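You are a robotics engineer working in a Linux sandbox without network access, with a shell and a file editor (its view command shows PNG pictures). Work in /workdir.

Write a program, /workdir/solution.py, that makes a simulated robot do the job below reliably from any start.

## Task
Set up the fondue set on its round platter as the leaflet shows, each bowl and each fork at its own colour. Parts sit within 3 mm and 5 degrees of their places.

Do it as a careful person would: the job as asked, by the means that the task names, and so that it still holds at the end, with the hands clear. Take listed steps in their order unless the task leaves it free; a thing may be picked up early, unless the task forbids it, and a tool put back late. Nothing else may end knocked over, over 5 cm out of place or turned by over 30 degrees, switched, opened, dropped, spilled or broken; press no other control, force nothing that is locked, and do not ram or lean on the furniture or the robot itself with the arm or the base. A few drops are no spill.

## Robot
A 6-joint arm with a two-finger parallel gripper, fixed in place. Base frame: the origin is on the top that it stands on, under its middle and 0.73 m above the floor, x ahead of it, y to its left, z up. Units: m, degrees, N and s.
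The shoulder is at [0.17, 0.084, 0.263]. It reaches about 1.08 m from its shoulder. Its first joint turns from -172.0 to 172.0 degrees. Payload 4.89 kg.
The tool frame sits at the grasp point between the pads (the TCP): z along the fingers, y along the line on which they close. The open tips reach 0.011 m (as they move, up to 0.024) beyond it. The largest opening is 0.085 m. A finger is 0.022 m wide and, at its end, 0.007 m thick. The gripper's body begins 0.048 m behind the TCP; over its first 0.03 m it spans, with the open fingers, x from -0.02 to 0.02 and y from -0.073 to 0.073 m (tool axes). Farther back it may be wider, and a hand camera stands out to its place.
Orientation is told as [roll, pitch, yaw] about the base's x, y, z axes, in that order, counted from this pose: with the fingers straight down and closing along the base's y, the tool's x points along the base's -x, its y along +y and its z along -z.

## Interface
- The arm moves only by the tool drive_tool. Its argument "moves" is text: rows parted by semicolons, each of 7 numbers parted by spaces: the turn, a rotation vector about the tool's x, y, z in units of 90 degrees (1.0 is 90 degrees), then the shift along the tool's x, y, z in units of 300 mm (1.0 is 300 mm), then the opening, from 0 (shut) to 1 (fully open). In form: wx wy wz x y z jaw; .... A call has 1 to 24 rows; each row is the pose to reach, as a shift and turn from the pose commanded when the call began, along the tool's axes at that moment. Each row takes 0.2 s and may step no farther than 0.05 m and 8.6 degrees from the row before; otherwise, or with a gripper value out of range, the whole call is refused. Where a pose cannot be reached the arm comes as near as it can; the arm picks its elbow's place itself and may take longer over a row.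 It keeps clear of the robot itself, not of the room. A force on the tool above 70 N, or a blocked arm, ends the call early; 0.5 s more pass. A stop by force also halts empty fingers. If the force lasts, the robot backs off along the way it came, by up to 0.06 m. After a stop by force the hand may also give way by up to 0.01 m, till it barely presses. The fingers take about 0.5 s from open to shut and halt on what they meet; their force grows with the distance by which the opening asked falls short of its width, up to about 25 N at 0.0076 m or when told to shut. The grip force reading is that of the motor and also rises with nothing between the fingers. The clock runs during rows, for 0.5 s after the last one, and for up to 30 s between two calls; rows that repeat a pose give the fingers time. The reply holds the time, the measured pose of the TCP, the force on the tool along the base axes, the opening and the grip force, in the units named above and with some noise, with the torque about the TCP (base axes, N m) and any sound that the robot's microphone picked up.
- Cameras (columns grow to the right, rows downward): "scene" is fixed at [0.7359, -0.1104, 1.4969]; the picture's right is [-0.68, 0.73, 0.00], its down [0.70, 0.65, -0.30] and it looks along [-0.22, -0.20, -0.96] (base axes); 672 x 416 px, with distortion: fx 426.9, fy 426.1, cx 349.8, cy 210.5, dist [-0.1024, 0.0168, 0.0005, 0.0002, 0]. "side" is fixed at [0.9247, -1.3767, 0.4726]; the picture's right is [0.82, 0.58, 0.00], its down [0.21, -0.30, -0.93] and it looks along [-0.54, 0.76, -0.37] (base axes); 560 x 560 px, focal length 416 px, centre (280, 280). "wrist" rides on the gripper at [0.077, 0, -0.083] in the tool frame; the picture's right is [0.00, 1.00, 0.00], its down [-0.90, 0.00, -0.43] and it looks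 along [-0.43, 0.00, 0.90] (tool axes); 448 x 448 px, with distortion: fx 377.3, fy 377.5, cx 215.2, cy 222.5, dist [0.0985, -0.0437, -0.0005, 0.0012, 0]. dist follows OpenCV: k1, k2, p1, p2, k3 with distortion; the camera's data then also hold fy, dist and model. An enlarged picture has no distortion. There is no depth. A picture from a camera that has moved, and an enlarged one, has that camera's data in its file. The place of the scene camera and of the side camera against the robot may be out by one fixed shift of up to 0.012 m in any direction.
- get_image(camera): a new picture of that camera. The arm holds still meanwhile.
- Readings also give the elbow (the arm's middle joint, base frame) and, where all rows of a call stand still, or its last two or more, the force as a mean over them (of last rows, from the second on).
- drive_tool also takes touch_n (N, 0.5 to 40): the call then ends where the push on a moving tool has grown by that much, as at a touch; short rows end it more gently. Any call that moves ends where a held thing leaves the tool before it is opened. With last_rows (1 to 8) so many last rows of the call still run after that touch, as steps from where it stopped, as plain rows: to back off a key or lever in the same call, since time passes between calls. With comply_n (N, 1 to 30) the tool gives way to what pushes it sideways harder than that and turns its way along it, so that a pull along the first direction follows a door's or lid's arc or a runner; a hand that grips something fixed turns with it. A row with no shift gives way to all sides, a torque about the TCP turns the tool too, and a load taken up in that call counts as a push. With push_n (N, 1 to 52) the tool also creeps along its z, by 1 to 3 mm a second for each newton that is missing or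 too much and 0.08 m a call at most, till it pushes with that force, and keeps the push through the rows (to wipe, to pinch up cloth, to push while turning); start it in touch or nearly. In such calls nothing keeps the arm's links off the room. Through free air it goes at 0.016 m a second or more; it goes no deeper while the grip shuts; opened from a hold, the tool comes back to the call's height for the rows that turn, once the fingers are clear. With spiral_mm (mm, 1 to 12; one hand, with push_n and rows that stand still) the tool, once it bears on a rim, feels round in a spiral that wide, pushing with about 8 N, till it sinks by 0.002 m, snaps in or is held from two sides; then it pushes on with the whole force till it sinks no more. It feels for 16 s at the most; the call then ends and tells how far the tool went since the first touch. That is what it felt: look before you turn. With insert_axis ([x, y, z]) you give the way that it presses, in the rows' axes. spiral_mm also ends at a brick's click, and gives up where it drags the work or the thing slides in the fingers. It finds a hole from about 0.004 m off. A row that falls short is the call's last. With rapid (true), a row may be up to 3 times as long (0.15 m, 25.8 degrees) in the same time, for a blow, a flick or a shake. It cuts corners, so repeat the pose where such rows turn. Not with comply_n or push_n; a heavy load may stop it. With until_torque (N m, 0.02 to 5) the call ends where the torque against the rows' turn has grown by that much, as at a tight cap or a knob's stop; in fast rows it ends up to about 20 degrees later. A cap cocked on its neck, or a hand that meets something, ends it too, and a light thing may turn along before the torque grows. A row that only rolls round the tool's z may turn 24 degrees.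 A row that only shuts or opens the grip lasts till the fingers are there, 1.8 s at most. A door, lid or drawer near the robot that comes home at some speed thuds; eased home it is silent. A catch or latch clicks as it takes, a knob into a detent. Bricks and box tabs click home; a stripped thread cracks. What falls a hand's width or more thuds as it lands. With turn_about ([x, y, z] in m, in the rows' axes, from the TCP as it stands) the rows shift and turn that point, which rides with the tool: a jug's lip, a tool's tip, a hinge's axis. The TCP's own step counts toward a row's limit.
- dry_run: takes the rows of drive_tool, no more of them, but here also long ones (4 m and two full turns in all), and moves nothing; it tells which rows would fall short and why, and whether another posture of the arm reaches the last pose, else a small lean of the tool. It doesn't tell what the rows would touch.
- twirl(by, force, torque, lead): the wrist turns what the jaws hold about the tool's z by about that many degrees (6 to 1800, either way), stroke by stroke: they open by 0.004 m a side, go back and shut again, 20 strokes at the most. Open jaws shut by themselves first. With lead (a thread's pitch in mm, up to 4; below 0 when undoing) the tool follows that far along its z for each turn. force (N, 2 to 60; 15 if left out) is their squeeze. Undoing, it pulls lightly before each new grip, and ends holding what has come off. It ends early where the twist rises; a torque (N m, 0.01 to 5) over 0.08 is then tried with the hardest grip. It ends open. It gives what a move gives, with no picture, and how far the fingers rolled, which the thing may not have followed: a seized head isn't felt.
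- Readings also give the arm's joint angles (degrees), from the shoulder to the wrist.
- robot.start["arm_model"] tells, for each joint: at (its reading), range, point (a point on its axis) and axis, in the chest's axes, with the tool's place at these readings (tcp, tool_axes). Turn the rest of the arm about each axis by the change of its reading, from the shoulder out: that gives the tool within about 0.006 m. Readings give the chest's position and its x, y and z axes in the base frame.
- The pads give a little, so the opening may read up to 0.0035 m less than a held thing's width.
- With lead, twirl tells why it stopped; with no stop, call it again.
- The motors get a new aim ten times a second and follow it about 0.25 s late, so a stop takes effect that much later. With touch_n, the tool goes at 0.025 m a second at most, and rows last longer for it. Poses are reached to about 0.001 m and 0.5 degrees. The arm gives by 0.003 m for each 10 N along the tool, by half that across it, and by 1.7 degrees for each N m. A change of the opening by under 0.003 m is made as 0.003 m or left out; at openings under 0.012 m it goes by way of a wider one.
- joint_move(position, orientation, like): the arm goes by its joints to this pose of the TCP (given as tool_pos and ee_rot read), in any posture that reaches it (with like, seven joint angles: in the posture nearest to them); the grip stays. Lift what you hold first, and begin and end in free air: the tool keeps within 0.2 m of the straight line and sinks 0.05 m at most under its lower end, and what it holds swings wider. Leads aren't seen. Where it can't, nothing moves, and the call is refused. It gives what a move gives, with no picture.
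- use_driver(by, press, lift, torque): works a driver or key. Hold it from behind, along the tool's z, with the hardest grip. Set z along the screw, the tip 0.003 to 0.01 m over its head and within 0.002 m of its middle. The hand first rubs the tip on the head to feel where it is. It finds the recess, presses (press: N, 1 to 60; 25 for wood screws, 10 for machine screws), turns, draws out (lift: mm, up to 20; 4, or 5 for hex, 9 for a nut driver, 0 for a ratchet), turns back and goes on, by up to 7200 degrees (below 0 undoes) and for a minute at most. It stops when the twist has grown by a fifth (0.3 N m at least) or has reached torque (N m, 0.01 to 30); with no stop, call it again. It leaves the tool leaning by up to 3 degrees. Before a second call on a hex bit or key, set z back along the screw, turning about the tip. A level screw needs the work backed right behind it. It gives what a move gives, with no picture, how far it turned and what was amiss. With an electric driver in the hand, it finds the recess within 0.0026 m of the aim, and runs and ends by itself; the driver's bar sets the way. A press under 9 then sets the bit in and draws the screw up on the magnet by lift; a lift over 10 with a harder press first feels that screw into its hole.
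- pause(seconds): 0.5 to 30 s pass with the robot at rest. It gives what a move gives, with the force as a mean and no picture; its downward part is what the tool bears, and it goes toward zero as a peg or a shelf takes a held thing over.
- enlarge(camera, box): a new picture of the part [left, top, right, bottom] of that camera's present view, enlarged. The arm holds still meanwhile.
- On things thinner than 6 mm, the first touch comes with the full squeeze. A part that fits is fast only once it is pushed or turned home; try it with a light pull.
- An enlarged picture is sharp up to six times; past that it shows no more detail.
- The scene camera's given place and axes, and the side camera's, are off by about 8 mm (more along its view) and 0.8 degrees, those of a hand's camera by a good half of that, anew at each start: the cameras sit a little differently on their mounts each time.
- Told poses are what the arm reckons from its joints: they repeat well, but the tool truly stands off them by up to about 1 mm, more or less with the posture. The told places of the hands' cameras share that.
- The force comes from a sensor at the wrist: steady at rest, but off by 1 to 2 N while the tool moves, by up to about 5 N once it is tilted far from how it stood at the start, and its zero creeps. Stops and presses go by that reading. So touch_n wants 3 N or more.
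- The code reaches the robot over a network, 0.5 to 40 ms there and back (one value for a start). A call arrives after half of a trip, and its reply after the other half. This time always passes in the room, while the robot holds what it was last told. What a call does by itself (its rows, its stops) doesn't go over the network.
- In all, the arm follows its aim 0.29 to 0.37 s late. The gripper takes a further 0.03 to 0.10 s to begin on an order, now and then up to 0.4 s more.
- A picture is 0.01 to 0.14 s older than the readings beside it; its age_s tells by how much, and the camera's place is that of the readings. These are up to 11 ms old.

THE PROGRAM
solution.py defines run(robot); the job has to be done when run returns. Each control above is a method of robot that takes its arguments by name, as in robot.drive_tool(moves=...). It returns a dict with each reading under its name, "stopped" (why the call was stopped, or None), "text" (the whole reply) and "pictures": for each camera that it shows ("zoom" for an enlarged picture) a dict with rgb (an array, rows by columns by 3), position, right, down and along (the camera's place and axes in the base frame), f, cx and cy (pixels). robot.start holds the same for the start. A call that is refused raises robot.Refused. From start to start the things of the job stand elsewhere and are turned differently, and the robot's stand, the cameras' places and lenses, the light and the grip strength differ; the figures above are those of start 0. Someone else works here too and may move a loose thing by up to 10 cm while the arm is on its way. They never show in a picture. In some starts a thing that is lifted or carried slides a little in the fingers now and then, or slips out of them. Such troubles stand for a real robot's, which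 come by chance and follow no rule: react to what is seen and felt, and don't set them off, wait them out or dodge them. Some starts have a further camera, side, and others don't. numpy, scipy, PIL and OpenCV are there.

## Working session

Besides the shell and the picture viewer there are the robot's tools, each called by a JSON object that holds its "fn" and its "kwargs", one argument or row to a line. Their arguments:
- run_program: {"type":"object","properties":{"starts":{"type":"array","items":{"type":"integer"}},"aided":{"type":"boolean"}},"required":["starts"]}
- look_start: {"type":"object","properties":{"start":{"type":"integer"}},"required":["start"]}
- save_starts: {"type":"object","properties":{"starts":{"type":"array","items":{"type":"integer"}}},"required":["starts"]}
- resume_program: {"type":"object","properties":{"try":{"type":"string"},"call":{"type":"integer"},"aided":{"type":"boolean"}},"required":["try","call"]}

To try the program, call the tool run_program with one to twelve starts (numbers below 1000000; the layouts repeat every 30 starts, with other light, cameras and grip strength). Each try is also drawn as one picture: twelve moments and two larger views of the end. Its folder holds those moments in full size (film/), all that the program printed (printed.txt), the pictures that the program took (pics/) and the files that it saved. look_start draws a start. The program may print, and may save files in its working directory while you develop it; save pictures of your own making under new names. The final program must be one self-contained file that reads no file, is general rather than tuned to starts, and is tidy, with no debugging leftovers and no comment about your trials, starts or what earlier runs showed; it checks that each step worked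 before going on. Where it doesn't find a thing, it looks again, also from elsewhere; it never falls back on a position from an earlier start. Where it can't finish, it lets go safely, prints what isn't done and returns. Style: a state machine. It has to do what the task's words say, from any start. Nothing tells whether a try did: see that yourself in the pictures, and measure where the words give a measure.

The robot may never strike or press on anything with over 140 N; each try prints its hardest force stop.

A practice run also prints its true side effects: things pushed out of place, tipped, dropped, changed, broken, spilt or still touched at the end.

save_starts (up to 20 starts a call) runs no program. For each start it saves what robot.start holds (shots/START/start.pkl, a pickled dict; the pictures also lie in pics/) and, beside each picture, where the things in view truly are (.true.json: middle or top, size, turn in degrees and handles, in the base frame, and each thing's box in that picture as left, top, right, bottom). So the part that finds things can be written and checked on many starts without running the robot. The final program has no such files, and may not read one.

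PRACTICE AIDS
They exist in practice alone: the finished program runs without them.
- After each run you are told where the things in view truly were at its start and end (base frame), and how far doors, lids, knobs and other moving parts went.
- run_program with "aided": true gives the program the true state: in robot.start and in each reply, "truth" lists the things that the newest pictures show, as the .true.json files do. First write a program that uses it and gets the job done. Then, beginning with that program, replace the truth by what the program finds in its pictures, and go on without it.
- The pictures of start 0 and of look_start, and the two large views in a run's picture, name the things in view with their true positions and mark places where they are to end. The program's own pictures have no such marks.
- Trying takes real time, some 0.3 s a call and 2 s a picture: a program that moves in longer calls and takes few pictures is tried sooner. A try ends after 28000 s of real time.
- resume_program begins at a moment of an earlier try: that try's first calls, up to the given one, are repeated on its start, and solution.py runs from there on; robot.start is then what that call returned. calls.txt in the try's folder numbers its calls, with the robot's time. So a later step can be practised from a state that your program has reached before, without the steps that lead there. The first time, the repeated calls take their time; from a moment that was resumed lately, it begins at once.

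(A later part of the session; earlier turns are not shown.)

```bash
cd /workdir; cat src/a_geometry.py src/b_parts.py src/c_arm.py src/d_grasp.py
```

```text
"""Sets up the fondue set on its platter, in the leaflet's order, guided by the wrist camera.

Poses are 4 x 4 matrices in the base frame; lengths are in metres and angles in degrees.
A part's own frame has its origin in the middle of its foot and z along its axis.
"""
import enum
import functools
import itertools

import cv2
import numpy as np
from scipy.optimize import linear_sum_assignment
from scipy.spatial.transform import Rotation


# ------------------------------------------------------------------ geometry

UP = np.array([0.0, 0.0, 1.0])
FINGERS_DOWN = np.diag([-1.0, 1.0, -1.0])
norm = np.linalg.norm


def unit(v):
    return np.asarray(v, float) / norm(v)


def wrap(angle, period=360.0):
    return (angle + period / 2) % period - period / 2


def polar(radius, angle, z=0.0):
    a = np.radians(angle)
    return np.array([radius * np.cos(a), radius * np.sin(a), z])


def azimuth(v):
    return np.degrees(np.arctan2(v[1], v[0]))


def rotation(vector):
    """Rotation matrix of a rotation vector given in degrees."""
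    return cv2.Rodrigues(np.radians(np.asarray(vector, float)))[0]


def rotation_vector(matrix):
    return Rotation.from_matrix(matrix).as_rotvec(degrees=True)


def frame(position=(0, 0, 0), axes=np.eye(3)):
    pose = np.eye(4)
    pose[:3, :3], pose[:3, 3] = axes, position
    return pose


def spun(yaw, position=(0, 0, 0)):
    return frame(position, rotation(yaw * UP))


def inverse(pose):
    return frame(-pose[:3, :3].T @ pose[:3, 3], pose[:3, :3].T)


def apply(pose, points):
    return np.asarray(points, float) @ pose[:3, :3].T + pose[:3, 3]


def shifted(pose, shift):
    return frame(pose[:3, 3] + shift, pose[:3, :3])


def swing(start, end):
    """Rotation vector of the shortest turn from one direction to another."""
    axis = np.cross(start, end)
    if norm(axis) < 1e-9:
        return np.zeros(3) if np.dot(start, end) > 0 else np.array([180.0, 0, 0])
    return unit(axis) * np.degrees(np.arctan2(norm(axis), np.dot(start, end)))


def tilt_of(pose):
    return norm(swing(UP, pose[:3, 2]))


def yaw_of(pose):
    return azimuth(rotation(swing(pose[:3, 2], UP)) @ pose[:3, 0])


def hand_pose(position, yaw, pitch=0.0, roll=0.0):
    """Fingers down, turned by yaw, then pitched about the closing line and rolled."""
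    axes = rotation(yaw * UP) @ FINGERS_DOWN @ rotation([0, pitch, 0]) @ rotation([roll, 0, 0])
    return frame(position, axes)


def circle(radius, count, centre=(0, 0, 0), start=0.0):
    a = start + np.arange(count) * 2 * np.pi / count
    return np.stack([radius * np.cos(a), radius * np.sin(a), 0 * a], 1) + centre


def line_distance(points, start, end):
    line = end - start
    along = np.clip((points - start) @ line / (line @ line + 1e-12), 0, 1)
    return norm(points - start - along[:, None] * line, axis=1)


def box_distance(points, low, high):
    """Signed distances (points by boxes) to boxes that lie along the axes."""
    outside = np.maximum(low - points[:, None], points[:, None] - high)
    return norm(np.maximum(outside, 0), axis=2) + np.minimum(outside.max(2), 0)


# ------------------------------------------------------------------ the set, as the leaflet shows it

SEAT_ANGLE = dict(red=90, purple=150, white=210, blue=270, yellow=30, green=330)
TUBE_ANGLE = dict(red=60, purple=120, white=180, blue=240, yellow=0, green=300)
LEG_ANGLES = (0, 120, 240)
SEAT_CIRCLE, TUBE_CIRCLE, LEG_CIRCLE = 0.1077, 0.1257, 0.059
PLATTER_TOP, TUBE_TOP = 0.022, 0.082
RACK_TOP, TRAY_TOP, FORK_LENGTH = 0.068, 0.008, 0.230
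SLOTS = np.linspace(-0.1, 0.1, 6)
TRAY = (-0.035, 0.234, -0.154, 0.154)
LARGE = ("stand", "pot", "ring")


def on_leaflet(aside, up):
    """A point of the leaflet, a board that slopes back from its foot."""
    return np.array([-up / 2, aside, up * np.sqrt(0.75)])


def upright(radius, bottom, top, at=(0, 0, 0)):
    return np.array(at) + bottom * UP, np.array(at) + top * UP, radius


# Rough solids for keeping clear: cylinders given by both ends and the radius.
SOLIDS = dict(
    burner=[upright(0.029, 0, 0.030)],
    top=[upright(0.030, 0, 0.009), upright(0.016, 0.009, 0.023)],
    bowl=[upright(0.029, 0, 0.036)],
    stand=[upright(0.066, 0.078, 0.088)] + [upright(0.004, 0, 0.08, polar(LEG_CIRCLE, a)) for a in LEG_ANGLES],
    pot=[upright(0.070, 0, 0.068), upright(0.064, 0.068, 0.085),
         (polar(0.07, 0, 0.0565), polar(0.16, 0, 0.0565), 0.012)],
    ring=[upright(0.064, 0, 0.014), upright(0.028, 0.014, 0.028)],
    fork=[upright(0.004, 0, 0.14), upright(0.0065, 0.14, FORK_LENGTH)],
    platter=[upright(0.145, 0.015, 0.024)]
    + [upright(0.0075, 0.02, TUBE_TOP, polar(TUBE_CIRCLE, a)) for a in TUBE_ANGLE.values()],
    rack=[(np.array([x, -0.124, z]), np.array([x, 0.124, z]), 0.009) for x in (-0.009, 0.009)
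          for z in (0.02, 0.04, 0.06)],
    leaflet=[(on_leaflet(-0.215, up), on_leaflet(0.215, up), 0.006) for up in np.linspace(0, 0.3, 11)]
    + [upright(0.006, 0, on_leaflet(aside, up)[2], on_leaflet(aside, up) * [1, 1, 0])
       for aside in (-0.21, 0.21) for up in np.linspace(0.05, 0.3, 6)],
)
# Smallest turn about its axis that leaves a part looking the same (0: any turn does).
SYMMETRY = dict(burner=0, top=45, bowl=0, stand=120, pot=360, ring=60, fork=0, platter=360, rack=360, leaflet=360)
HEIGHT = dict(burner=0.030, top=0.023, bowl=0.036, stand=0.088, pot=0.085, ring=0.028, fork=FORK_LENGTH,
              platter=PLATTER_TOP, rack=RACK_TOP, leaflet=0.0)


def outline(solids):
    """Balls (x, y, z, radius) that trace the surface of a set of cylinders."""
    balls = []
    for start, end, radius in solids:
        count, inset = int(norm(end - start) / 0.014) + 2, 0.6 * radius * unit(end - start)
        if radius <= 0.012:
            balls += [[*level, radius] for level in np.linspace(start + inset, end - inset, count)]
            continue
        levels = np.linspace(start, end, count)
        rings = [(level, radius) for level in levels] + [(end, r) for r in np.arange(0.01, radius - 0.01, 0.025)]
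        for level, r in rings:
            balls += [[*point, 0.001] for point in circle(r, int(r / 0.0022) + 6, level)]
    return np.array(balls)


OUTLINES = {kind: outline(solids) for kind, solids in SOLIDS.items()}
EXTENT = {kind: norm(balls[:, :3], axis=1).max() + 0.012 for kind, balls in OUTLINES.items()}


def top_of(kind, pose):
    return apply(pose, HEIGHT[kind] * UP)


def middle_of(kind, pose):
    return apply(pose, HEIGHT[kind] / 2 * UP)


class Thing:
    """A loose thing and where it was last seen."""

    def __init__(self, kind, colour=None):
        self.kind, self.colour = kind, colour
        self.name = f"{colour} {kind}" if colour else kind
        self.pose = None
        self.placed = False
        self.in_doubt = True
        self.looks = self.tries = 0
        self.failed_grips = []

    @property
    def position(self):
        return self.pose[:3, 3]

    @property
    def middle(self):
        return middle_of(self.kind, self.pose)

    def balls(self):
        balls = OUTLINES[self.kind]
        return np.c_[apply(self.pose, balls[:, :3]), balls[:, 3]]

    def place_on_platter(self):
        """The thing's goal in the platter's frame."""
        if self.kind == "bowl":
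            return frame(polar(SEAT_CIRCLE, SEAT_ANGLE[self.colour], PLATTER_TOP))
        if self.kind == "fork":
            return frame(polar(TUBE_CIRCLE, TUBE_ANGLE[self.colour], PLATTER_TOP))
        height = dict(burner=0.0, top=0.0235, stand=0.0, pot=0.0805, ring=0.159)[self.kind]
        return spun(SEAT_ANGLE["green"] if self.kind == "pot" else 0, (PLATTER_TOP + height) * UP)


# ------------------------------------------------------------------ the arm's shape and its clearance

FULL_OPENING = 0.085
SHOULDER = np.array([0.06, 0.0, 0.263])
UPPER_ARM, FOREARM = 0.425, 0.392
LINK_RADII = np.array([0.080, 0.080, 0.065, 0.060, 0.046])
ARM_MARGIN = 0.008
MAST_ANGLE = -105.0


def posture(pose):
    """Joint angles (1, 2, 4, 5, 6, 7) and the links' end points, or None out of reach."""
    tcp, x, y, z = pose[:3, 3], pose[:3, 0], pose[:3, 1], pose[:3, 2]
    wrist = tcp - 0.242 * z - SHOULDER
    if np.hypot(*wrist[:2]) < 0.2:
        return None
    j1 = np.arctan2(wrist[1], wrist[0]) - np.arcsin(0.134 / np.hypot(*wrist[:2]))
    ahead = np.array([np.cos(j1), np.sin(j1), 0])
    side = np.array([-ahead[1], ahead[0], 0])
    if abs(z @ side) > 0.95:
        return None
    link = unit(z[2] * -ahead + (z @ ahead) * UP)
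    knuckle = wrist - 0.1 * link
    out, up = knuckle @ ahead, knuckle[2]
    bend = (out ** 2 + up ** 2 - UPPER_ARM ** 2 - FOREARM ** 2) / (2 * UPPER_ARM * FOREARM)
    if not -0.92 < bend < 0.965:
        return None
    j4 = np.arccos(bend)
    j2 = np.arctan2(out, up) - np.arctan2(FOREARM * np.sin(j4), UPPER_ARM + FOREARM * bend)
    j5 = j2 + j4 + np.arctan2(link[2], link @ ahead)
    joints = np.degrees([j1, j2, j4, j5, np.arccos(z @ side), np.arctan2(y @ link, -x @ link)])
    if joints[0] < MAST_ANGLE or abs(joints[5]) > 168 or not -55 < joints[3] < 200:
        return None
    elbow = UPPER_ARM * (np.sin(j2) * ahead + np.cos(j2) * UP)
    links = [(0.138 * side, elbow + 0.138 * side), (elbow + 0.007 * side, knuckle - 0.127 * side),
             (knuckle - 0.127 * side, knuckle), (knuckle, wrist), (wrist, wrist + 0.11 * z)]
    return joints, np.array(links) + SHOULDER


def finger_reach(gap):
    """How far the finger tips stand out beyond the TCP."""
    return np.sqrt(0.0572 ** 2 - (gap / 2 - 0.005) ** 2) - 0.0332


def hand_boxes(gap):
    """Boxes in the tool frame, for y >= 0: pad, finger, linkage, body and camera mount."""
    tip, half = finger_reach(gap), gap / 2
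    boxes = np.array([[-0.011, half, tip - 0.02, 0.011, half + 0.010, tip],
                      [-0.012, half, tip - 0.04, 0.012, half + 0.016, tip - 0.018],
                      [-0.020, max(half - 0.012, 0), -0.05, 0.020, half + 0.031, tip - 0.036],
                      [-0.020, -0.1, -0.100, 0.020, 0.062 + 0.13 * gap, -0.048],
                      [-0.042, -0.1, -0.150, 0.042, 0.042, -0.075],
                      [-0.064, -0.1, -0.116, 0.103, 0.024, -0.072]])
    return boxes[:, :3], boxes[:, 3:]


def load_distance(solids, points):
    """Signed distances from points, given in a part's frame, to that part."""
    nearest = []
    for start, end, radius in solids:
        length = norm(end - start)
        along = (points - start) @ (end - start) / length
        across = norm(points - start - np.outer(along / length, end - start), axis=1)
        outside = np.stack([across - radius, np.maximum(-along, along - length)], 1)
        nearest.append(norm(np.maximum(outside, 0), axis=1) + np.minimum(outside.max(1), 0))
    return np.min(nearest, 0)


class Space:
    """Tells how much room the arm, the hand and a held part have among the obstacles."""

    def __init__(self, balls):
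        self.points, self.radii = balls[:, :3], balls[:, 3]

    def arm_room(self, pose):
        found = posture(pose)
        if found is None:
            return -1.0
        room = 1.0
        for (start, end), radius in zip(found[1], LINK_RADII):
            low = min(start[2], end[2])
            near = self.points[:, 2] > low - radius - 0.05
            gaps = line_distance(self.points[near], start, end) - self.radii[near]
            room = min(room, gaps.min(initial=low - TRAY_TOP) - radius - ARM_MARGIN)
        return room

    def hand_room(self, pose, gap):
        low, high = hand_boxes(gap)
        local = apply(inverse(pose), self.points)
        local[:, 1] = abs(local[:, 1])
        near = (abs(local - [0.02, 0, -0.06]) < [0.14, 0.13, 0.14]).all(1)
        gaps = box_distance(local[near], low, high).min(1) - self.radii[near]
        rise = pose[2, :3] * [1, -np.sign(pose[2, 1]), 1]
        lowest = pose[2, 3] + (np.where(rise > 0, low, high) @ rise).min()
        return gaps.min(initial=lowest + 0.005)

    def load_room(self, pose, kind):
        local = apply(inverse(pose), self.points)
        near = norm(local, axis=1) < 0.3
        gaps = load_distance(SOLIDS[kind], local[near]) - self.radii[near]
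        balls = OUTLINES[kind]
        return gaps.min(initial=(apply(pose, balls[:, :3])[:, 2] - balls[:, 3]).min() - TRAY_TOP)

    def room(self, poses, gap, load=None, give_up=-0.02):
        """The least room along the poses; load is (kind, the part's pose in the tool frame)."""
        least = 1.0
        for pose in poses:
            least = min(least, self.arm_room(pose))
            if least > give_up:
                least = min(least, self.hand_room(pose, gap))
            if least > give_up and load:
                least = min(least, self.load_room(pose @ load[1], load[0]))
            if least <= give_up:
                break
        return least


def lean_and_yaw(pose):
    """Splits the tool's orientation; the yaw is unwound as the last joint has to turn."""
    lean = swing(-UP, pose[:3, 2])
    yaw = azimuth(rotation(-lean) @ -pose[:3, 0])
    wrist = pose[:3, 3] - 0.242 * pose[:3, 2] - SHOULDER
    found = posture(pose)
    natural = found[0][0] - found[0][5] if found else azimuth(wrist) - 15
    return lean, natural + wrap(yaw - natural)


def between(start, end, step=0.045, turn=8.0):
    """Poses along the straight way from one pose (left out) to another."""
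    (lean0, yaw0), (lean1, yaw1) = lean_and_yaw(start), lean_and_yaw(end)
    shift = end[:3, 3] - start[:3, 3]
    count = int(max(norm(shift) / step, (abs(yaw1 - yaw0) + norm(lean1 - lean0)) / turn) + 0.999)
    return [frame(start[:3, 3] + f * shift,
                  rotation(lean0 + f * (lean1 - lean0)) @ rotation((yaw0 + f * (yaw1 - yaw0)) * UP) @ FINGERS_DOWN)
            for f in np.linspace(0, 1, max(count, 1) + 1)[1:]]


def along_way(corners, step=0.045, turn=8.0):
    return [pose for start, end in zip(corners, corners[1:]) for pose in between(start, end, step, turn)]


def detours(start, end):
    """Corners to put between two poses, from the shortest way to ever wider ones."""
    def at_height(pose, z):
        return shifted(pose, max(z - pose[2, 3], 0) * UP)

    yield []
    low, middle = min(start[2, 3], end[2, 3]), (start[:3, 3] + end[:3, 3]) / 2
    for z in low + np.array([0.015, 0.035, 0.07, 0.12, 0.18, 0.25, 0.32]):
        above_start, above_end = at_height(start, z), at_height(end, z)
        yield [above_start, above_end]
        halfway = between(above_start, above_end, 0.01)
        for out in (0.07, 0.15):
            yield [above_start, shifted(halfway[len(halfway) // 2], [out, 0, 0]), above_end]
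    random = np.random.default_rng(0)
    for _ in range(120):
        z = low + random.uniform(0.02, 0.32)
        via = [*(middle[:2] + random.normal([0.06, 0], 0.1)), z]
        yield [at_height(start, z * random.integers(2)), frame(via, start[:3, :3]),
               frame(via, end[:3, :3]), at_height(end, z * random.integers(2))]


def find_way(space, start, end, gap, load=None):
    """Corners of a short way between two poses, or None. Only near its ends may it be tight."""
    ends = [(pose[:3, 3], max(space.room([pose], gap, load), -0.03)) for pose in (start, end)]
    if ends[1][1] < 0:
        return None
    for wanted in (0.014, 0.004):
        for vias in detours(start, end):
            corners = [start]
            for pose in vias + [end]:
                if not np.allclose(pose, corners[-1], atol=1e-4):
                    corners.append(pose)
            if all(max(space.room([pose], gap, load), -0.03)
                   >= min(wanted, *(room - 0.002 + 15 * wanted * norm(pose[:3, 3] - at) for at, room in ends))
                   for pose in along_way(corners, 0.015, 5.0)):
                return corners[1:]
    return None


# ------------------------------------------------------------------ driving the arm

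class Setback(Exception):
    """A step did not go as planned."""


class Arm:
    """Drives the tool by absolute poses and keeps track of the pose last commanded."""

    def __init__(self, robot):
        self.robot = robot
        self.read(robot.start)
        self.aim = self.pose
        self.opening = min(self.gap, FULL_OPENING)

    def read(self, reply):
        axes = Rotation.from_euler("xyz", reply["ee_rot"], degrees=True).as_matrix() @ FINGERS_DOWN
        self.pose = frame(reply["tool_pos"], axes)
        self.gap = reply["finger_gap"]

    def send(self, poses, **options):
        steps = [inverse(self.aim) @ pose for pose in poses]
        rows = [[*rotation_vector(step[:3, :3]) / 90, *step[:3, 3] / 0.3, self.opening / FULL_OPENING]
                for step in steps]
        reply = self.robot.drive_tool(moves=";".join(" ".join(f"{value:.5f}" for value in row) for row in rows),
                                      **options)
        self.read(reply)
        return reply

    def step_back(self, passed):
        """Goes back from the limit of the arm's reach to the last pose that it passed before."""
        nearest = np.argmin([norm(pose - self.pose) for pose in passed])
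        self.aim, back = self.pose, passed[max(nearest - 1, 0)]
        self.send(between(self.aim, back)[:22] + [back])

    def drive(self, poses, **options):
        """Runs through the poses, one to a row; tells whether a touch ended it early."""
        while poses:
            back = self.aim[:3, :3].T
            batch = list(itertools.takewhile(lambda pose: np.trace(back @ pose[:3, :3]) > -0.9, poses[:24]))
            poses = poses[len(batch):]
            reply = self.send(batch, **options)
            stopped, fell_short = reply["stopped"], "out of reach" in reply["text"]
            if stopped and "row's line" in stopped:
                line = batch[-1][:3, 3] - self.aim[:3, 3]
                done = (self.pose[:3, 3] - self.aim[:3, 3]) @ line / (line @ line + 1e-12)
                self.aim = shifted(self.aim, done * line)
                return True
            if fell_short:
                self.step_back([self.aim, *batch])
            if stopped or fell_short or norm(batch[-1][:3, 3] - self.pose[:3, 3]) > 0.015:
                self.aim = self.pose
                raise Setback(stopped or "the arm fell short")
            self.aim = batch[-1]
        return False

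    def move(self, *corners, step=0.045, turn=8.0, rest=2, **options):
        poses = along_way([self.aim, *corners], step, turn) or [self.aim]
        return self.drive(poses + poses[-1:] * rest, **options)

    def shift(self, shift, step=0.02):
        self.move(shifted(self.aim, shift), step=step)

    def feel(self, pose, force=3.0, step=0.003):
        """Creeps toward the pose; tells whether it met something on the way."""
        return self.move(pose, step=step, rest=0, touch_n=force)

    def set_opening(self, opening):
        self.opening = float(np.clip(opening, 0, FULL_OPENING))
        self.drive([self.aim] * 3)


# ------------------------------------------------------------------ choosing how to hold a part

# Width between the pads, opening on the way in, and the lowest level the finger tips may reach.
GRIPS = dict(burner=(0.058, 0.070, 0.011), top=(0.031, 0.046, 0.0115), bowl=(0.058, 0.070, 0.013),
             stand=(0.014, 0.034, 0.062), pot=(0.0065, 0.026, 0.060), ring=(0.055, 0.072, 0.0165),
             fork=(0.012, 0.025, 0.198))
APPROACH = 0.06


def grips_for(kind):
    """Tool poses in the part's frame that hold it, with a cost for being unsteady or hard to watch."""
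    width, _, floor = GRIPS[kind]
    pitches = dict(fork=(8, 15), ring=(15, 25, 35, 45, 52)).get(kind, (15, 25, 35, 45))
    yaws = dict(fork=(90, 270), ring=range(0, 360, 6)).get(kind, range(0, 360, 15))
    for pitch in (0, *pitches, *np.negative(pitches)):
        lean = np.radians(pitch)
        height = floor + finger_reach(width) * np.cos(lean) + 0.011 * abs(np.sin(lean))
        cost = abs(pitch) / 45 + max(-pitch, 0) / 20
        for yaw in yaws:
            if kind not in ("stand", "pot"):
                yield hand_pose(height * UP, yaw, pitch), cost
            elif kind == "stand" or abs(wrap(yaw)) > 40:
                for side in (90, -90):
                    hides_handle = kind == "pot" and not 0 < wrap(yaw) * side / 90 < 65
                    rim = LEG_CIRCLE if kind == "stand" else 0.061
                    yield hand_pose(polar(rim, yaw, height), yaw + side, pitch), cost + hides_handle


def backed_off(pose, distance):
    return shifted(pose, -distance * pose[:3, 2])


def room_to_work(space, pose, opening, rise):
    """Room for going in to the pose, opening or shutting there, and lifting."""
    poses = [pose, backed_off(pose, 0.02), backed_off(pose, APPROACH), shifted(pose, rise / 2 * UP),
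             shifted(pose, rise * UP)]
    return space.room(poses, opening, give_up=0.0)


def choose_release(space, kind, in_hand, goal, present):
    """Of the turns that leave the goal the same, the one with good room and little turning: score and turn."""
    best = (-np.inf, None)
    present_yaw = lean_and_yaw(present)[1]
    for turn in range(0, 360, SYMMETRY[kind] or 15):
        pose = goal @ spun(turn) @ inverse(in_hand)
        room = room_to_work(space, pose, GRIPS[kind][1], 0.07)
        score = min(room, 0.012) / 0.003 - abs(lean_and_yaw(pose)[1] - present_yaw) / 240
        if room > 0 and score > best[0]:
            best = (score, turn)
    return best


def choose_grip(space, thing, goal, present):
    """The grip that leaves the most room both where the part is and where it is to go: score and grip."""
    present_yaw = lean_and_yaw(present)[1]
    ranked = []
    for grip, cost in grips_for(thing.kind):
        pose = thing.pose @ grip
        room = room_to_work(space, pose, GRIPS[thing.kind][1], 0.07)
        if room > 0:
            cost += abs(lean_and_yaw(pose)[1] - present_yaw) / 480
            cost += 0.8 * sum(norm(pose[:3, :3] - axes) < 0.3 for axes in thing.failed_grips)
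            ranked.append((min(room, 0.012) / 0.003 - cost, grip))
    best, best_score = None, -np.inf
    for score, grip in sorted(ranked, key=lambda entry: -entry[0])[:80]:
        if score + 4 <= best_score + 0.15:
            break
        score += choose_release(space, thing.kind, inverse(grip), goal, thing.pose @ grip)[0]
        if score > best_score:
            best, best_score = grip, score
    return best_score, best
```

```bash
cd /workdir; cat src/e_shapes.py src/f_vision.py
```

```text
# ------------------------------------------------------------------ what the parts look like

ALL, NEAR, FAR = 0, 1, -1


class Shape:
    """The edges of a part, in its own frame.

    rims:    (radius, height, half that shows, frame if not the part's own) of circles
    bodies:  (frame, profile of (radius, height)) of turned bodies, which give outlines
    bulges:  (radius, height, roundness, steepest slope) of rounded bands, which give outlines too
    lines:   (corners, the way their face looks) of chains of straight edges
    covers:  (height, inner radius, outer radius) of discs that hide what lies behind them
    patches: (colour, or None for the part's own, points) of places that show a colour
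    """

    def __init__(self, rims=(), bodies=(), bulges=(), lines=(), covers=(), patches=()):
        self.bulges, self.covers, self.patches = bulges, covers, patches
        rows = []
        for radius, height, half, *place in rims:
            place = place[0] if place else frame()
            out = circle(1.0, int(np.clip(radius / 0.0007, 14, 72)), start=0.1)
            rows.append(np.c_[apply(place, radius * out + height * UP), np.cross(UP, out) @ place[:3, :3].T,
                              half * out @ place[:3, :3].T])
        for corners, facing in lines:
            for start, end in itertools.pairwise(np.array(corners, float)):
                points = np.linspace(start, end, int(norm(end - start) / 0.008) + 5)[1:-1]
                rows.append(np.c_[points, np.tile([*unit(end - start), *facing], (len(points), 1))])
        self.creases = np.vstack(rows)
        self.bodies = []
        for place, profile in bodies:
            steps = []
            for low, high in zip(np.array(profile), np.array(profile[1:])):
                count, slope = int(norm(high - low) / 0.005) + 1, unit(high - low)
                steps += [[*(low + (high - low) * (k + 0.5) / count), slope[1], -slope[0]] for k in range(count)]
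            self.bodies.append((place, np.array(steps)))

    def edges(self, eye):
        """Points on the edges, their directions, and which of them show from the eye."""
        points, directions = [self.creases[:, :3]], [self.creases[:, 3:6]]
        shown = [((eye - points[0]) * self.creases[:, 6:]).sum(1) >= 0]
        for place, steps in self.bodies:
            seen_from = apply(inverse(place), eye)
            radius, height, outward, upward = steps.T
            cosine = (radius * outward + (height - seen_from[2]) * upward) / (norm(seen_from[:2]) * outward + 1e-9)
            for sign in (1, -1):
                a = np.arctan2(seen_from[1], seen_from[0]) + sign * np.arccos(np.clip(cosine, -1, 1))
                point = np.c_[radius * np.cos(a), radius * np.sin(a), height]
                normal = np.c_[outward * np.cos(a), outward * np.sin(a), upward]
                points.append(apply(place, point))
                directions.append(np.cross(normal, point - seen_from) @ place[:3, :3].T)
                shown.append(abs(cosine) < 0.9)
        for radius, height, roundness, steepest in self.bulges:
            out = circle(1.0, 48)
            ahead, above = out @ eye - radius + roundness, eye[2] - height
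            slope = np.arctan2(above, ahead) - np.arccos(np.minimum(roundness / np.hypot(above, ahead), 1))
            normal = np.cos(slope)[:, None] * out + np.sin(slope)[:, None] * UP
            points.append((radius - roundness) * out + height * UP + roundness * normal)
            directions.append(np.cross(normal, points[-1] - eye))
            shown.append(abs(slope) < np.radians(steepest))
        points, directions, shown = np.vstack(points), np.vstack(directions), np.concatenate(shown)
        for height, inner, outer in self.covers:
            share = (height - points[:, 2]) / (eye[2] - points[:, 2] + 1e-9)
            passing = norm(points[:, :2] + share[:, None] * (eye[:2] - points[:, :2]), axis=1)
            shown &= ~((share > 1e-3) & (share < 1) & (passing > inner) & (passing < outer))
        return points, directions, shown


SEAT_RIMS = [(0.0261, 0.0263, ALL), (0.0245, 0.0263, NEAR), (0.0239, 0.0235, FAR)]


@functools.cache
def platter_shape(free_seats=(), free_middle=False):
    rims, bodies = [(0.1452, 0.0195, ALL)], []
    for angle in TUBE_ANGLE.values():
        tube = frame(polar(TUBE_CIRCLE, angle))
        rims += [(0.0072, 0.0815, ALL, tube), (0.0039, 0.0810, ALL, tube), (0.0105, PLATTER_TOP, NEAR, tube)]
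        bodies.append((tube, [(0.007, 0.035), (0.007, 0.080)]))
    for colour in free_seats:
        rims += [(*rim, frame(polar(SEAT_CIRCLE, SEAT_ANGLE[colour]))) for rim in SEAT_RIMS]
    if free_middle:
        rims += [(0.0328, 0.0297, ALL), (0.0305, 0.0297, ALL)]
        rims += [(r, 0.0335, ALL, frame(polar(LEG_CIRCLE, a))) for r in (0.0082, 0.0056) for a in LEG_ANGLES]
    patches = [(colour, circle(0.010, 4, polar(SEAT_CIRCLE, angle, 0.026))) for colour, angle in SEAT_ANGLE.items()]
    return Shape(rims, bodies, patches=patches)


def rectangle(back, front, right, left, height):
    return [(x, y, height) for x, y in ((back, right), (front, right), (front, left), (back, left), (back, right))]


POT_HANDLE = frame([0.066, 0, 0.0565], rotation([0, 90, 0]))
TINE = [(0, 0.023), (0.0012, 0.023), (0.0012, 0.004), (0.0023, 0), (0.0034, 0.004), (0.0034, 0.0285), (0.0018, 0.0357)]
TINES = [([(side * x, face * 0.0008, z) for x, z in TINE], (0, face, 0)) for side in (1, -1) for face in (1, -1)]
HANDLE_RIMS = [(0.0045, 0.2304, ALL), (0.0061, 0.2284, ALL), (0.0060, 0.2057, NEAR), (0.0042, 0.142, NEAR)]
CAP = [(None, np.outer([0.212, 0.217, 0.222, 0.226], UP))]
SHAPES = dict(
    seat=Shape(SEAT_RIMS),
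    burner=Shape(
        rims=[(0.0289, 0.030, ALL), (0.0269, 0.030, ALL), (0.0271, 0.022, FAR), (0.0286, 0.0004, NEAR)],
        bodies=[(frame(), [(0.0289, 0.002), (0.0289, 0.028)])],
        covers=[(0.030, 0.027, 0.029), (0.0218, 0, 0.0287), (0.012, 0, 0.0284)],
        patches=[("steel", circle(0.014, 8, 0.025 * UP))]),
    top=Shape(
        rims=[(0.0300, 0.0083, ALL), (0.0150, 0.023, ALL), (0.0130, 0.023, ALL), (0.0156, 0.0106, NEAR)]
        + [(0.0024, 0.0100, ALL, frame(polar(0.0225, a))) for a in range(0, 360, 45)],
        covers=[(0.023, 0, 0.0152), (0.016, 0, 0.015)],
        patches=[("brass", circle(0.022, 8, 0.009 * UP, np.pi / 8))]),
    bowl=Shape(
        rims=[(0.0286, 0.0354, ALL), (0.0260, 0.0351, ALL)],
        bodies=[(frame(), [(0.0289, 0.018), (0.0289, 0.034)])],
        bulges=[(0.0291, 0.017, 0.020, 50)],
        covers=[(0.034, 0, 0.0284), (0.020, 0, 0.0284)],
        patches=[(None, circle(0.017, 8, 0.026 * UP))]),
    stand=Shape(
        rims=[(0.0655, 0.088, ALL), (0.0537, 0.088, ALL), (0.0657, 0.0782, NEAR), (0.0520, 0.0785, FAR)]
        + [(0.0033, 0.0018, NEAR, frame(polar(LEG_CIRCLE, a))) for a in LEG_ANGLES],
        bodies=[(frame(polar(LEG_CIRCLE, a)), [(0.0036, 0.012), (0.0036, 0.078)]) for a in LEG_ANGLES],
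        covers=[(0.0879, 0.0535, 0.0658), (0.0791, 0.0525, 0.0655)],
        patches=[("iron", circle(0.060, 12, 0.088 * UP))]),
    pot=Shape(
        rims=[(0.0623, 0.085, ALL), (0.0595, 0.085, ALL), (0.0109, 0.1022, ALL, POT_HANDLE)],
        bodies=[(POT_HANDLE, [(0.0069, 0.006), (0.0069, 0.018)]),
                (POT_HANDLE, [(0.0101, 0.024), (0.0115, 0.058), (0.0109, 0.098)])],
        bulges=[(0.070, 0.045, 0.072, 45)],
        covers=[(0.0849, 0, 0.061)],
        patches=[("steel", circle(0.040, 8, 0.083 * UP))]),
    ring=Shape(
        rims=[(0.0641, 0.008, ALL), (0.0273, 0.028, ALL), (0.0289, 0.0165, NEAR), (0.0277, 0.0147, FAR)]
        + [(0.0034, 0, ALL, spun(a) @ frame([0.043, 0, 0.0123], rotation([0, 14, 0]))) for a in range(0, 360, 60)],
        covers=[(height, 0.0272, 0.0282) for height in (0.028, 0.025, 0.022, 0.019)],
        patches=[("steel", circle(0.052, 12, 0.011 * UP, np.pi / 12))]),
    fork=Shape(
        rims=HANDLE_RIMS,
        bodies=[(frame(), [(0.0017, 0.040), (0.0017, 0.135)]),
                (frame(), [(0.0050, 0.147), (0.0059, 0.180), (0.0060, 0.226)])],
        lines=TINES,
        covers=[(0.2283, 0, 0.0056), (0.18, 0, 0.0055), (0.146, 0, 0.004)],
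        patches=CAP),
    handle=Shape(rims=HANDLE_RIMS, covers=[(0.2283, 0, 0.0056)]),
    cap=Shape(rims=HANDLE_RIMS[:3], bodies=[(frame(), [(0.0060, 0.200), (0.0060, 0.226)])], patches=CAP),
    tines=Shape(lines=TINES, bodies=[(frame(), [(0.0017, 0.040), (0.0017, 0.060)])]),
    rack=Shape(
        lines=[(rectangle(-0.017, 0.017, -0.132, 0.132, RACK_TOP), UP), (rectangle(*TRAY, TRAY_TOP)[:4], UP),
               (rectangle(*TRAY, TRAY_TOP)[3:], (-1, 0, 0.3))]
        + [([(x, -0.132, TRAY_TOP), (x, 0.132, TRAY_TOP)], (x, 0, 0)) for x in (-0.017, 0.017)]
        + [([(x, y - 0.004, RACK_TOP), (x, y + 0.004, RACK_TOP)], UP) for x in (-0.002, 0.002) for y in SLOTS],
        patches=[("wood", np.array([[0.009, y, RACK_TOP] for y in SLOTS]))]),
    leaflet=Shape(
        lines=[([on_leaflet(*corner) for corner in corners], on_leaflet(0, 1)[::-1] * [1, 1, -1]) for corners in (
            [(-0.21, 0.297), (-0.21, 0), (0.21, 0), (0.21, 0.297)], [(-0.2, 0.096), (0.2, 0.096)],
            [(-0.2, 0.187), (0.2, 0.187)], [(0, 0.01), (0, 0.27)],
            [(-0.104, 0.1), (-0.104, 0.27)], [(0.104, 0.1), (0.104, 0.27)])],
        patches=[("paper", np.array([on_leaflet(aside, up) for aside in (-0.19, -0.03, 0.03, 0.19)
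                                     for up in (0.02, 0.05, 0.105)]))]),
)


# ------------------------------------------------------------------ pictures and fitting shapes to them

# Ranges of hue (degrees), saturation and brightness.
COLOURS = dict(red=(-22, 11, 0.4, 1, 0.04, 2), yellow=(39, 68, 0.48, 1, 0.04, 2), green=(80, 170, 0.22, 1, 0.04, 2),
               blue=(195, 245, 0.28, 1, 0.04, 2), purple=(252, 320, 0.25, 1, 0.04, 2), white=(0, 360, 0, 0.22, 0.18, 2),
               brass=(33, 62, 0.3, 1, 0.04, 2), iron=(0, 360, 0, 0.25, 0, 0.55), steel=(0, 360, 0, 0.27, 0, 2),
               wood=(5, 28, 0.3, 1, 0.04, 2), paper=(0, 360, 0, 0.17, 0.4, 2), table=(20, 52, 0.17, 0.55, 0.22, 2))
EDGE_CONTRAST = 5.0


def told_pose(picture):
    u, _, v = np.linalg.svd(np.array([picture["right"], picture["down"], picture["along"]]).T)
    return frame(picture["position"], u @ v)


def edge_tensor(rgb):
    """Products of the colour gradients; in deep shade, where the grain is strong, they are taken more coarsely."""
    tones = 16 * np.sqrt(rgb.astype(np.float32) + 4)
    fine, coarse = (cv2.GaussianBlur(tones, (0, 0), size) for size in (0.7, 1.6))
    brightest = cv2.blur(cv2.dilate(coarse.max(2), np.ones((9, 9))), (9, 9))
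    shade = np.clip((135 - brightest) / 35, 0, 1)[..., None]
    gx, gy = (((1 - shade) * cv2.Scharr(fine, -1, *order) + 3 * shade * cv2.Scharr(coarse, -1, *order)) / 32
              for order in ((1, 0), (0, 1)))
    return np.dstack([(gx * gx).sum(2), (gx * gy).sum(2), (gy * gy).sum(2)])


class Camera:
    """The wrist camera: its told place on the tool, that place's error, and the gains that undo its colour cast."""

    def __init__(self, mount):
        self.mount, self.error, self.balance = mount, np.zeros(6), np.ones(3)

    def viewpoint(self, target, distance, yaw, pitch, above=0.0):
        """The tool pose from which the target is in the middle of the picture, or so many focal lengths above."""
        pose = hand_pose((0, 0, 0), yaw, pitch)
        return shifted(pose, target - apply(pose @ self.mount, distance * unit([0, -above, 1])))


class View:
    """One undistorted picture of the wrist camera, with the fingers masked out."""

    def __init__(self, picture, gap, camera):
        self.camera, self.told = camera, told_pose(picture)
        self.tool = self.told @ inverse(camera.mount)
        f, cx, cy = picture["f"], picture["cx"] - 0.5, picture["cy"] - 0.5
        self.matrix = np.array([[f, 0, cx], [0, picture.get("fy", f), cy], [0, 0, 1]])
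        self.rgb = np.ascontiguousarray(picture["rgb"])
        self.free = np.full(self.rgb.shape[:2], 255, np.uint8)
        if "dist" in picture:
            maps = cv2.initUndistortRectifyMap(self.matrix, np.array(picture["dist"], float), None, self.matrix,
                                               self.rgb.shape[1::-1], cv2.CV_32FC1)
            self.rgb = cv2.remap(self.rgb, *maps, cv2.INTER_CUBIC, borderMode=cv2.BORDER_REPLICATE)
            self.free = cv2.remap(self.free, *maps, cv2.INTER_NEAREST)
        for low, high in zip(*(corners[:3] for corners in hand_boxes(gap))):
            for side in (1, -1):
                corners = np.array(list(itertools.product(*zip(low, high)))) * [1, side, 1]
                corners[:, 1] = side * np.maximum(side * corners[:, 1], gap / 2)
                pixels = self.project(apply(self.tool, corners))
                cv2.fillConvexPoly(self.free, cv2.convexHull(pixels.clip(-9000, 9000).astype(np.int32)), 0)
        self.free = cv2.erode(self.free, np.ones((5, 5), np.uint8), borderValue=0)
        self.tensor = edge_tensor(self.rgb)
        self.maps = {}

    @property
    def pose(self):
        return self.told @ nudged(self.camera.error)

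    def project(self, points):
        rays = apply(inverse(self.pose), points) @ self.matrix.T
        return rays[..., :2] / np.maximum(rays[..., 2:], 1e-3)

    def on_level(self, pixels, height):
        """Where the rays through the pixels meet a level plane."""
        rays = np.c_[pixels, np.ones(len(pixels))] @ np.linalg.inv(self.matrix).T @ self.pose[:3, :3].T
        return self.pose[:3, 3] + rays * ((height - self.pose[2, 3]) / np.minimum(rays[:, 2:], -1e-3))

    def scale(self, point):
        """Pixels to the metre at a point."""
        return self.matrix[0, 0] / norm(point - self.pose[:3, 3])

    @staticmethod
    def sample(image, pixels):
        flat = np.ascontiguousarray(pixels.reshape(len(pixels), -1, 2), np.float32)
        return cv2.remap(image, flat, None, cv2.INTER_LINEAR).reshape(pixels.shape[:-1] + image.shape[2:])

    def sight(self, points, others=()):
        """The points' pixels, and which of them neither the fingers nor other things hide."""
        pixels, eye = self.project(points), self.pose[:3, 3]
        seen = self.sample(self.free, pixels) == 255
        middle = points.mean(0)
        size = norm(points - middle, axis=1).max()
        for kind, place in others:
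            if seen.any() and line_distance(place[None, :3, 3], eye, middle)[0] < size + EXTENT[kind]:
                back = inverse(place)
                seen &= ~hidden(SOLIDS[kind], apply(back, eye), apply(back, points))
        return pixels, seen

    def edges(self, shape, pose, others=()):
        """The shape's edge points that are in sight, with their pixels and normals, and their share."""
        eye = self.pose[:3, 3]
        points, directions, shown = shape.edges(apply(inverse(pose), eye))
        points, directions = apply(pose, points[shown]), directions[shown] @ pose[:3, :3].T
        pixels, seen = self.sight(points, others)
        run = self.project(points + 1e-4 * directions / norm(directions, axis=1)[:, None]) - pixels
        normals = run[:, ::-1] * [1, -1] / (norm(run, axis=1)[:, None] + 1e-12)
        return points[seen], pixels[seen], normals[seen], seen.mean()

    def across(self, pixels, normals, offsets):
        """Steepness across each edge at the offsets, and how clearly an edge runs that way there."""
        xx, xy, yy = np.moveaxis(self.sample(self.tensor, pixels[:, None] + offsets[:, None] * normals[:, None]), 2, 0)
        nx, ny = normals[:, :1], normals[:, 1:]
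        power, total = np.maximum(xx * nx * nx + 2 * xy * nx * ny + yy * ny * ny, 0), xx + yy + 1e-6
        return np.sqrt(power), (power / total) ** 6 * total / (total + EDGE_CONTRAST ** 2)

    def colour(self, name):
        if name not in self.maps:
            balanced = (cv2.blur(self.rgb, (3, 3)) * self.camera.balance / 255).astype(np.float32)
            hue, saturation, value = cv2.split(cv2.cvtColor(balanced, cv2.COLOR_RGB2HSV))
            start, end, least, most, darkest, brightest = COLOURS[name]
            inside = ((hue - start) % 360 <= end - start) & (least <= saturation) & (saturation <= most)
            inside &= (darkest <= value) & (value <= brightest)
            is_plain = (self.free > 0) & (inside | (value > 0.06))
            self.maps[name] = np.where(is_plain, 255 * inside, 90).astype(np.uint8)
        return self.maps[name]

    def edge_map(self, sector, slack):
        """How clearly an edge faces one of twelve ways, within so many pixels of each pixel."""
        if (sector, slack) not in self.maps:
            xx, xy, yy = np.moveaxis(self.tensor, 2, 0)
            nx, ny, _ = polar(1, 15 * sector)
            total = xx + yy + 1e-6
            clear = ((xx * nx * nx + 2 * xy * nx * ny + yy * ny * ny) / total) ** 8 * total / (total + 2 * EDGE_CONTRAST ** 2)
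            near = cv2.dilate(clear.astype(np.float32), np.ones((2 * slack + 1,) * 2))
            near = 0.7 * cv2.blur(near, (2 * slack + 1,) * 2) + 0.3 * near
            self.maps[sector, slack] = np.where(self.free, 255 * near, 80).astype(np.uint8)
        return self.maps[sector, slack]


def hidden(solids, eye, points):
    """Which points one of the cylinders hides from the eye."""
    blocked = np.zeros(len(points), bool)
    for start, end, radius in solids:
        length, axis = norm(end - start), unit(end - start)
        rays, offset = points - eye, eye - start
        rise = rays @ axis + 1e-12
        ends = np.sort([-(offset @ axis) / rise, (length - offset @ axis) / rise], 0).clip(0, 0.99)
        flat, base = rays - np.outer(rise, axis), offset - (offset @ axis) * axis
        share = np.clip(-(flat @ base) / ((flat * flat).sum(1) + 1e-12), *ends)
        blocked |= (ends[1] > ends[0]) & (norm(base + share[:, None] * flat, axis=1) < radius + 0.001)
    return blocked


def match(shape, pose, views, others=()):
    """How well the edges in sight are borne out (0 to 1), and how much of the shape is in sight."""
    clear, share = [np.zeros(0)], 0.0
    for view in views:
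        _, pixels, normals, seen = view.edges(shape, pose, others)
        share = max(share, seen)
        if len(pixels):
            slack = max(0.6, 0.0004 * view.scale(pose[:3, 3]))
            clear.append(view.across(pixels, normals, np.array([-slack, 0, slack]))[1].max(1))
    clear = np.concatenate(clear)
    return clear.sum() / (len(clear) + 3), share


def edge_gaps(view, shape, pose, reach, others):
    """Edge points, how far the picture's edges lie from them, their weights and their sensitivity."""
    points, pixels, normals, _ = view.edges(shape, pose, others)
    if not len(points):
        return np.zeros((0, 3)), np.zeros(0), np.zeros(0), np.zeros((0, 3))
    scale = view.scale(points.mean(0))
    width = max(reach * scale, 0.9)
    step = max(0.5, width / 6)
    offsets = step * np.arange(-np.ceil(2.2 * width / step), np.ceil(2.2 * width / step) + 1)
    steep, clear = view.across(pixels, normals, offsets)
    window = np.exp(-0.5 * (offsets / width) ** 2)
    if reach > 0.001:
        pull = clear ** 2 * window
        gaps, weights = pull @ offsets / (pull.sum(1) + 1e-6), pull.max(1)
    else:
        peaks = (steep[:, 1:-1] >= steep[:, :-2]) & (steep[:, 1:-1] > steep[:, 2:])
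        merit = peaks * (clear * np.sqrt(steep) * window)[:, 1:-1]
        row, best = np.arange(len(points)), merit.argmax(1) + 1
        before, at, after = steep[row, best - 1], steep[row, best], steep[row, best + 1]
        gaps = offsets[best] + step * np.clip(0.5 * (before - after) / np.minimum(before - 2 * at + after, -1e-6), -1, 1)
        weights = (merit.max(1) > 0) * clear[row, best] / (1 + (gaps / width) ** 2) ** 2
    local = apply(inverse(view.pose), points)
    slope = np.c_[normals, -(normals * local[:, :2]).sum(1) / local[:, 2]] * (view.matrix[0, 0] / local[:, 2:])
    return points, gaps, weights / (0.5 + 0.0008 * scale) ** 2, slope @ view.pose[:3, :3].T


def nudged(change):
    return frame(change[:3], rotation(np.degrees(change[3:])))


def fit(shape, pose, views, spread, reach=0.004, others=(), about=None, camera=None):
    """Moves the shape onto the pictures' edges.

    spread tells how far it may be off: three shifts and three turns, in the frame about.
    With a camera, the camera's place on its mount is fitted too.
    """
    about = frame(pose[:3, 3]) if about is None else about
    pivot = about[:3, 3]
    basis = np.kron(np.eye(2), about[:3, :3]) * np.r_[spread[:3], np.radians(spread[3:])]
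    mount = np.r_[[0.006] * 3, np.radians([0.6] * 3)] * (camera is not None)
    start, amount = shifted(pose, -pivot), np.zeros(12)
    if camera:
        amount[6:] = camera.error / mount
    stages = [r for r in (0.012, 0.008, 0.005, 0.0035, 0.0025, 0.0017, 0.0012) if r <= reach]
    for stage in sorted(stages * 2, reverse=True) + [0.001, 0.0007, 0.0005, 0.0005]:
        normal, side = np.eye(12), -amount
        for view in views:
            points, gaps, weights, slope = edge_gaps(view, shape, pose, stage, others)
            eye, arms = view.pose, points - pivot - basis[:3] @ amount[:6]
            rows = np.c_[np.c_[slope, np.cross(arms, slope)] @ basis,
                         -np.c_[slope @ eye[:3, :3], np.cross(points - eye[:3, 3], slope) @ eye[:3, :3]] * mount]
            normal += rows.T @ (rows * weights[:, None])
            side = side + rows.T @ (gaps * weights) * (1.6 if stage > 0.001 else 1.0)
        amount += np.linalg.solve(normal, side)
        pose = shifted(nudged(basis @ amount[:6]) @ start, pivot)
        if camera:
            camera.error = mount * amount[6:]
    return pose


def colour_share(shape, own_colour, pose, views, others=()):
    """How many of the shape's patches in sight have their colour (0 to 1)."""
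    shares = [0.5]
    for view in views:
        for colour, points in shape.patches:
            pixels, seen = view.sight(apply(pose, points), others)
            shares += list(view.sample(view.colour(colour or own_colour), pixels)[seen] / 255)
    return np.mean(shares)


def sweep(shape, own_colour, guesses, views, span, step):
    """Slides each guessed pose over a square of the table; returns the best places, best first."""
    count = 2 * int(span / step) + 1
    grid = np.array([[step, 0, -step * (count // 2)], [0, step, -step * (count // 2)], [0, 0, 0]])
    found = []
    for guess, view in itertools.product(guesses, views):
        eye = view.pose
        points, directions, shown = shape.edges(apply(inverse(guess), eye[:3, 3]))
        chosen = np.flatnonzero(shown)[::int(shown.sum() / 60) + 1]
        points, directions = apply(guess, points[chosen]), directions[chosen] @ guess[:3, :3].T
        run = view.project(points + 1e-4 * directions) - view.project(points)
        sectors = np.round(np.degrees(np.arctan2(-run[:, 0], run[:, 1])) / 15).astype(int) % 12
        slack = int(np.clip(0.8 * step * view.scale(guess[:3, 3]), 1, 6))
        edges = [(view.edge_map(sector, slack), point) for sector, point in zip(sectors, points)]
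        colours = [(view.colour(colour or own_colour), point) for colour, points in shape.patches
                   for point in apply(guess, points)]
        lens, score = view.matrix @ eye[:3, :3].T, 1.0
        for layers, floor in ((edges, 0.0), (colours, 0.3)):
            total = np.zeros((count, count), np.float32)
            for image, point in layers:
                total += cv2.warpPerspective(image, lens @ (grid + np.outer(point - eye[:3, 3], UP)), (count, count),
                                             borderValue=50, flags=cv2.INTER_NEAREST | cv2.WARP_INVERSE_MAP)
            score = score * (floor + (1 - floor) * total / (255 * len(layers) + 1))
        for _ in range(4):
            row, column = np.unravel_index(score.argmax(), score.shape)
            found.append((score[row, column], shifted(guess, grid @ [column, row, 1])))
            cv2.circle(score, (int(column), int(row)), 5, 0, -1)
    return [pose for _, pose in sorted(found, key=lambda entry: -entry[0])]
```

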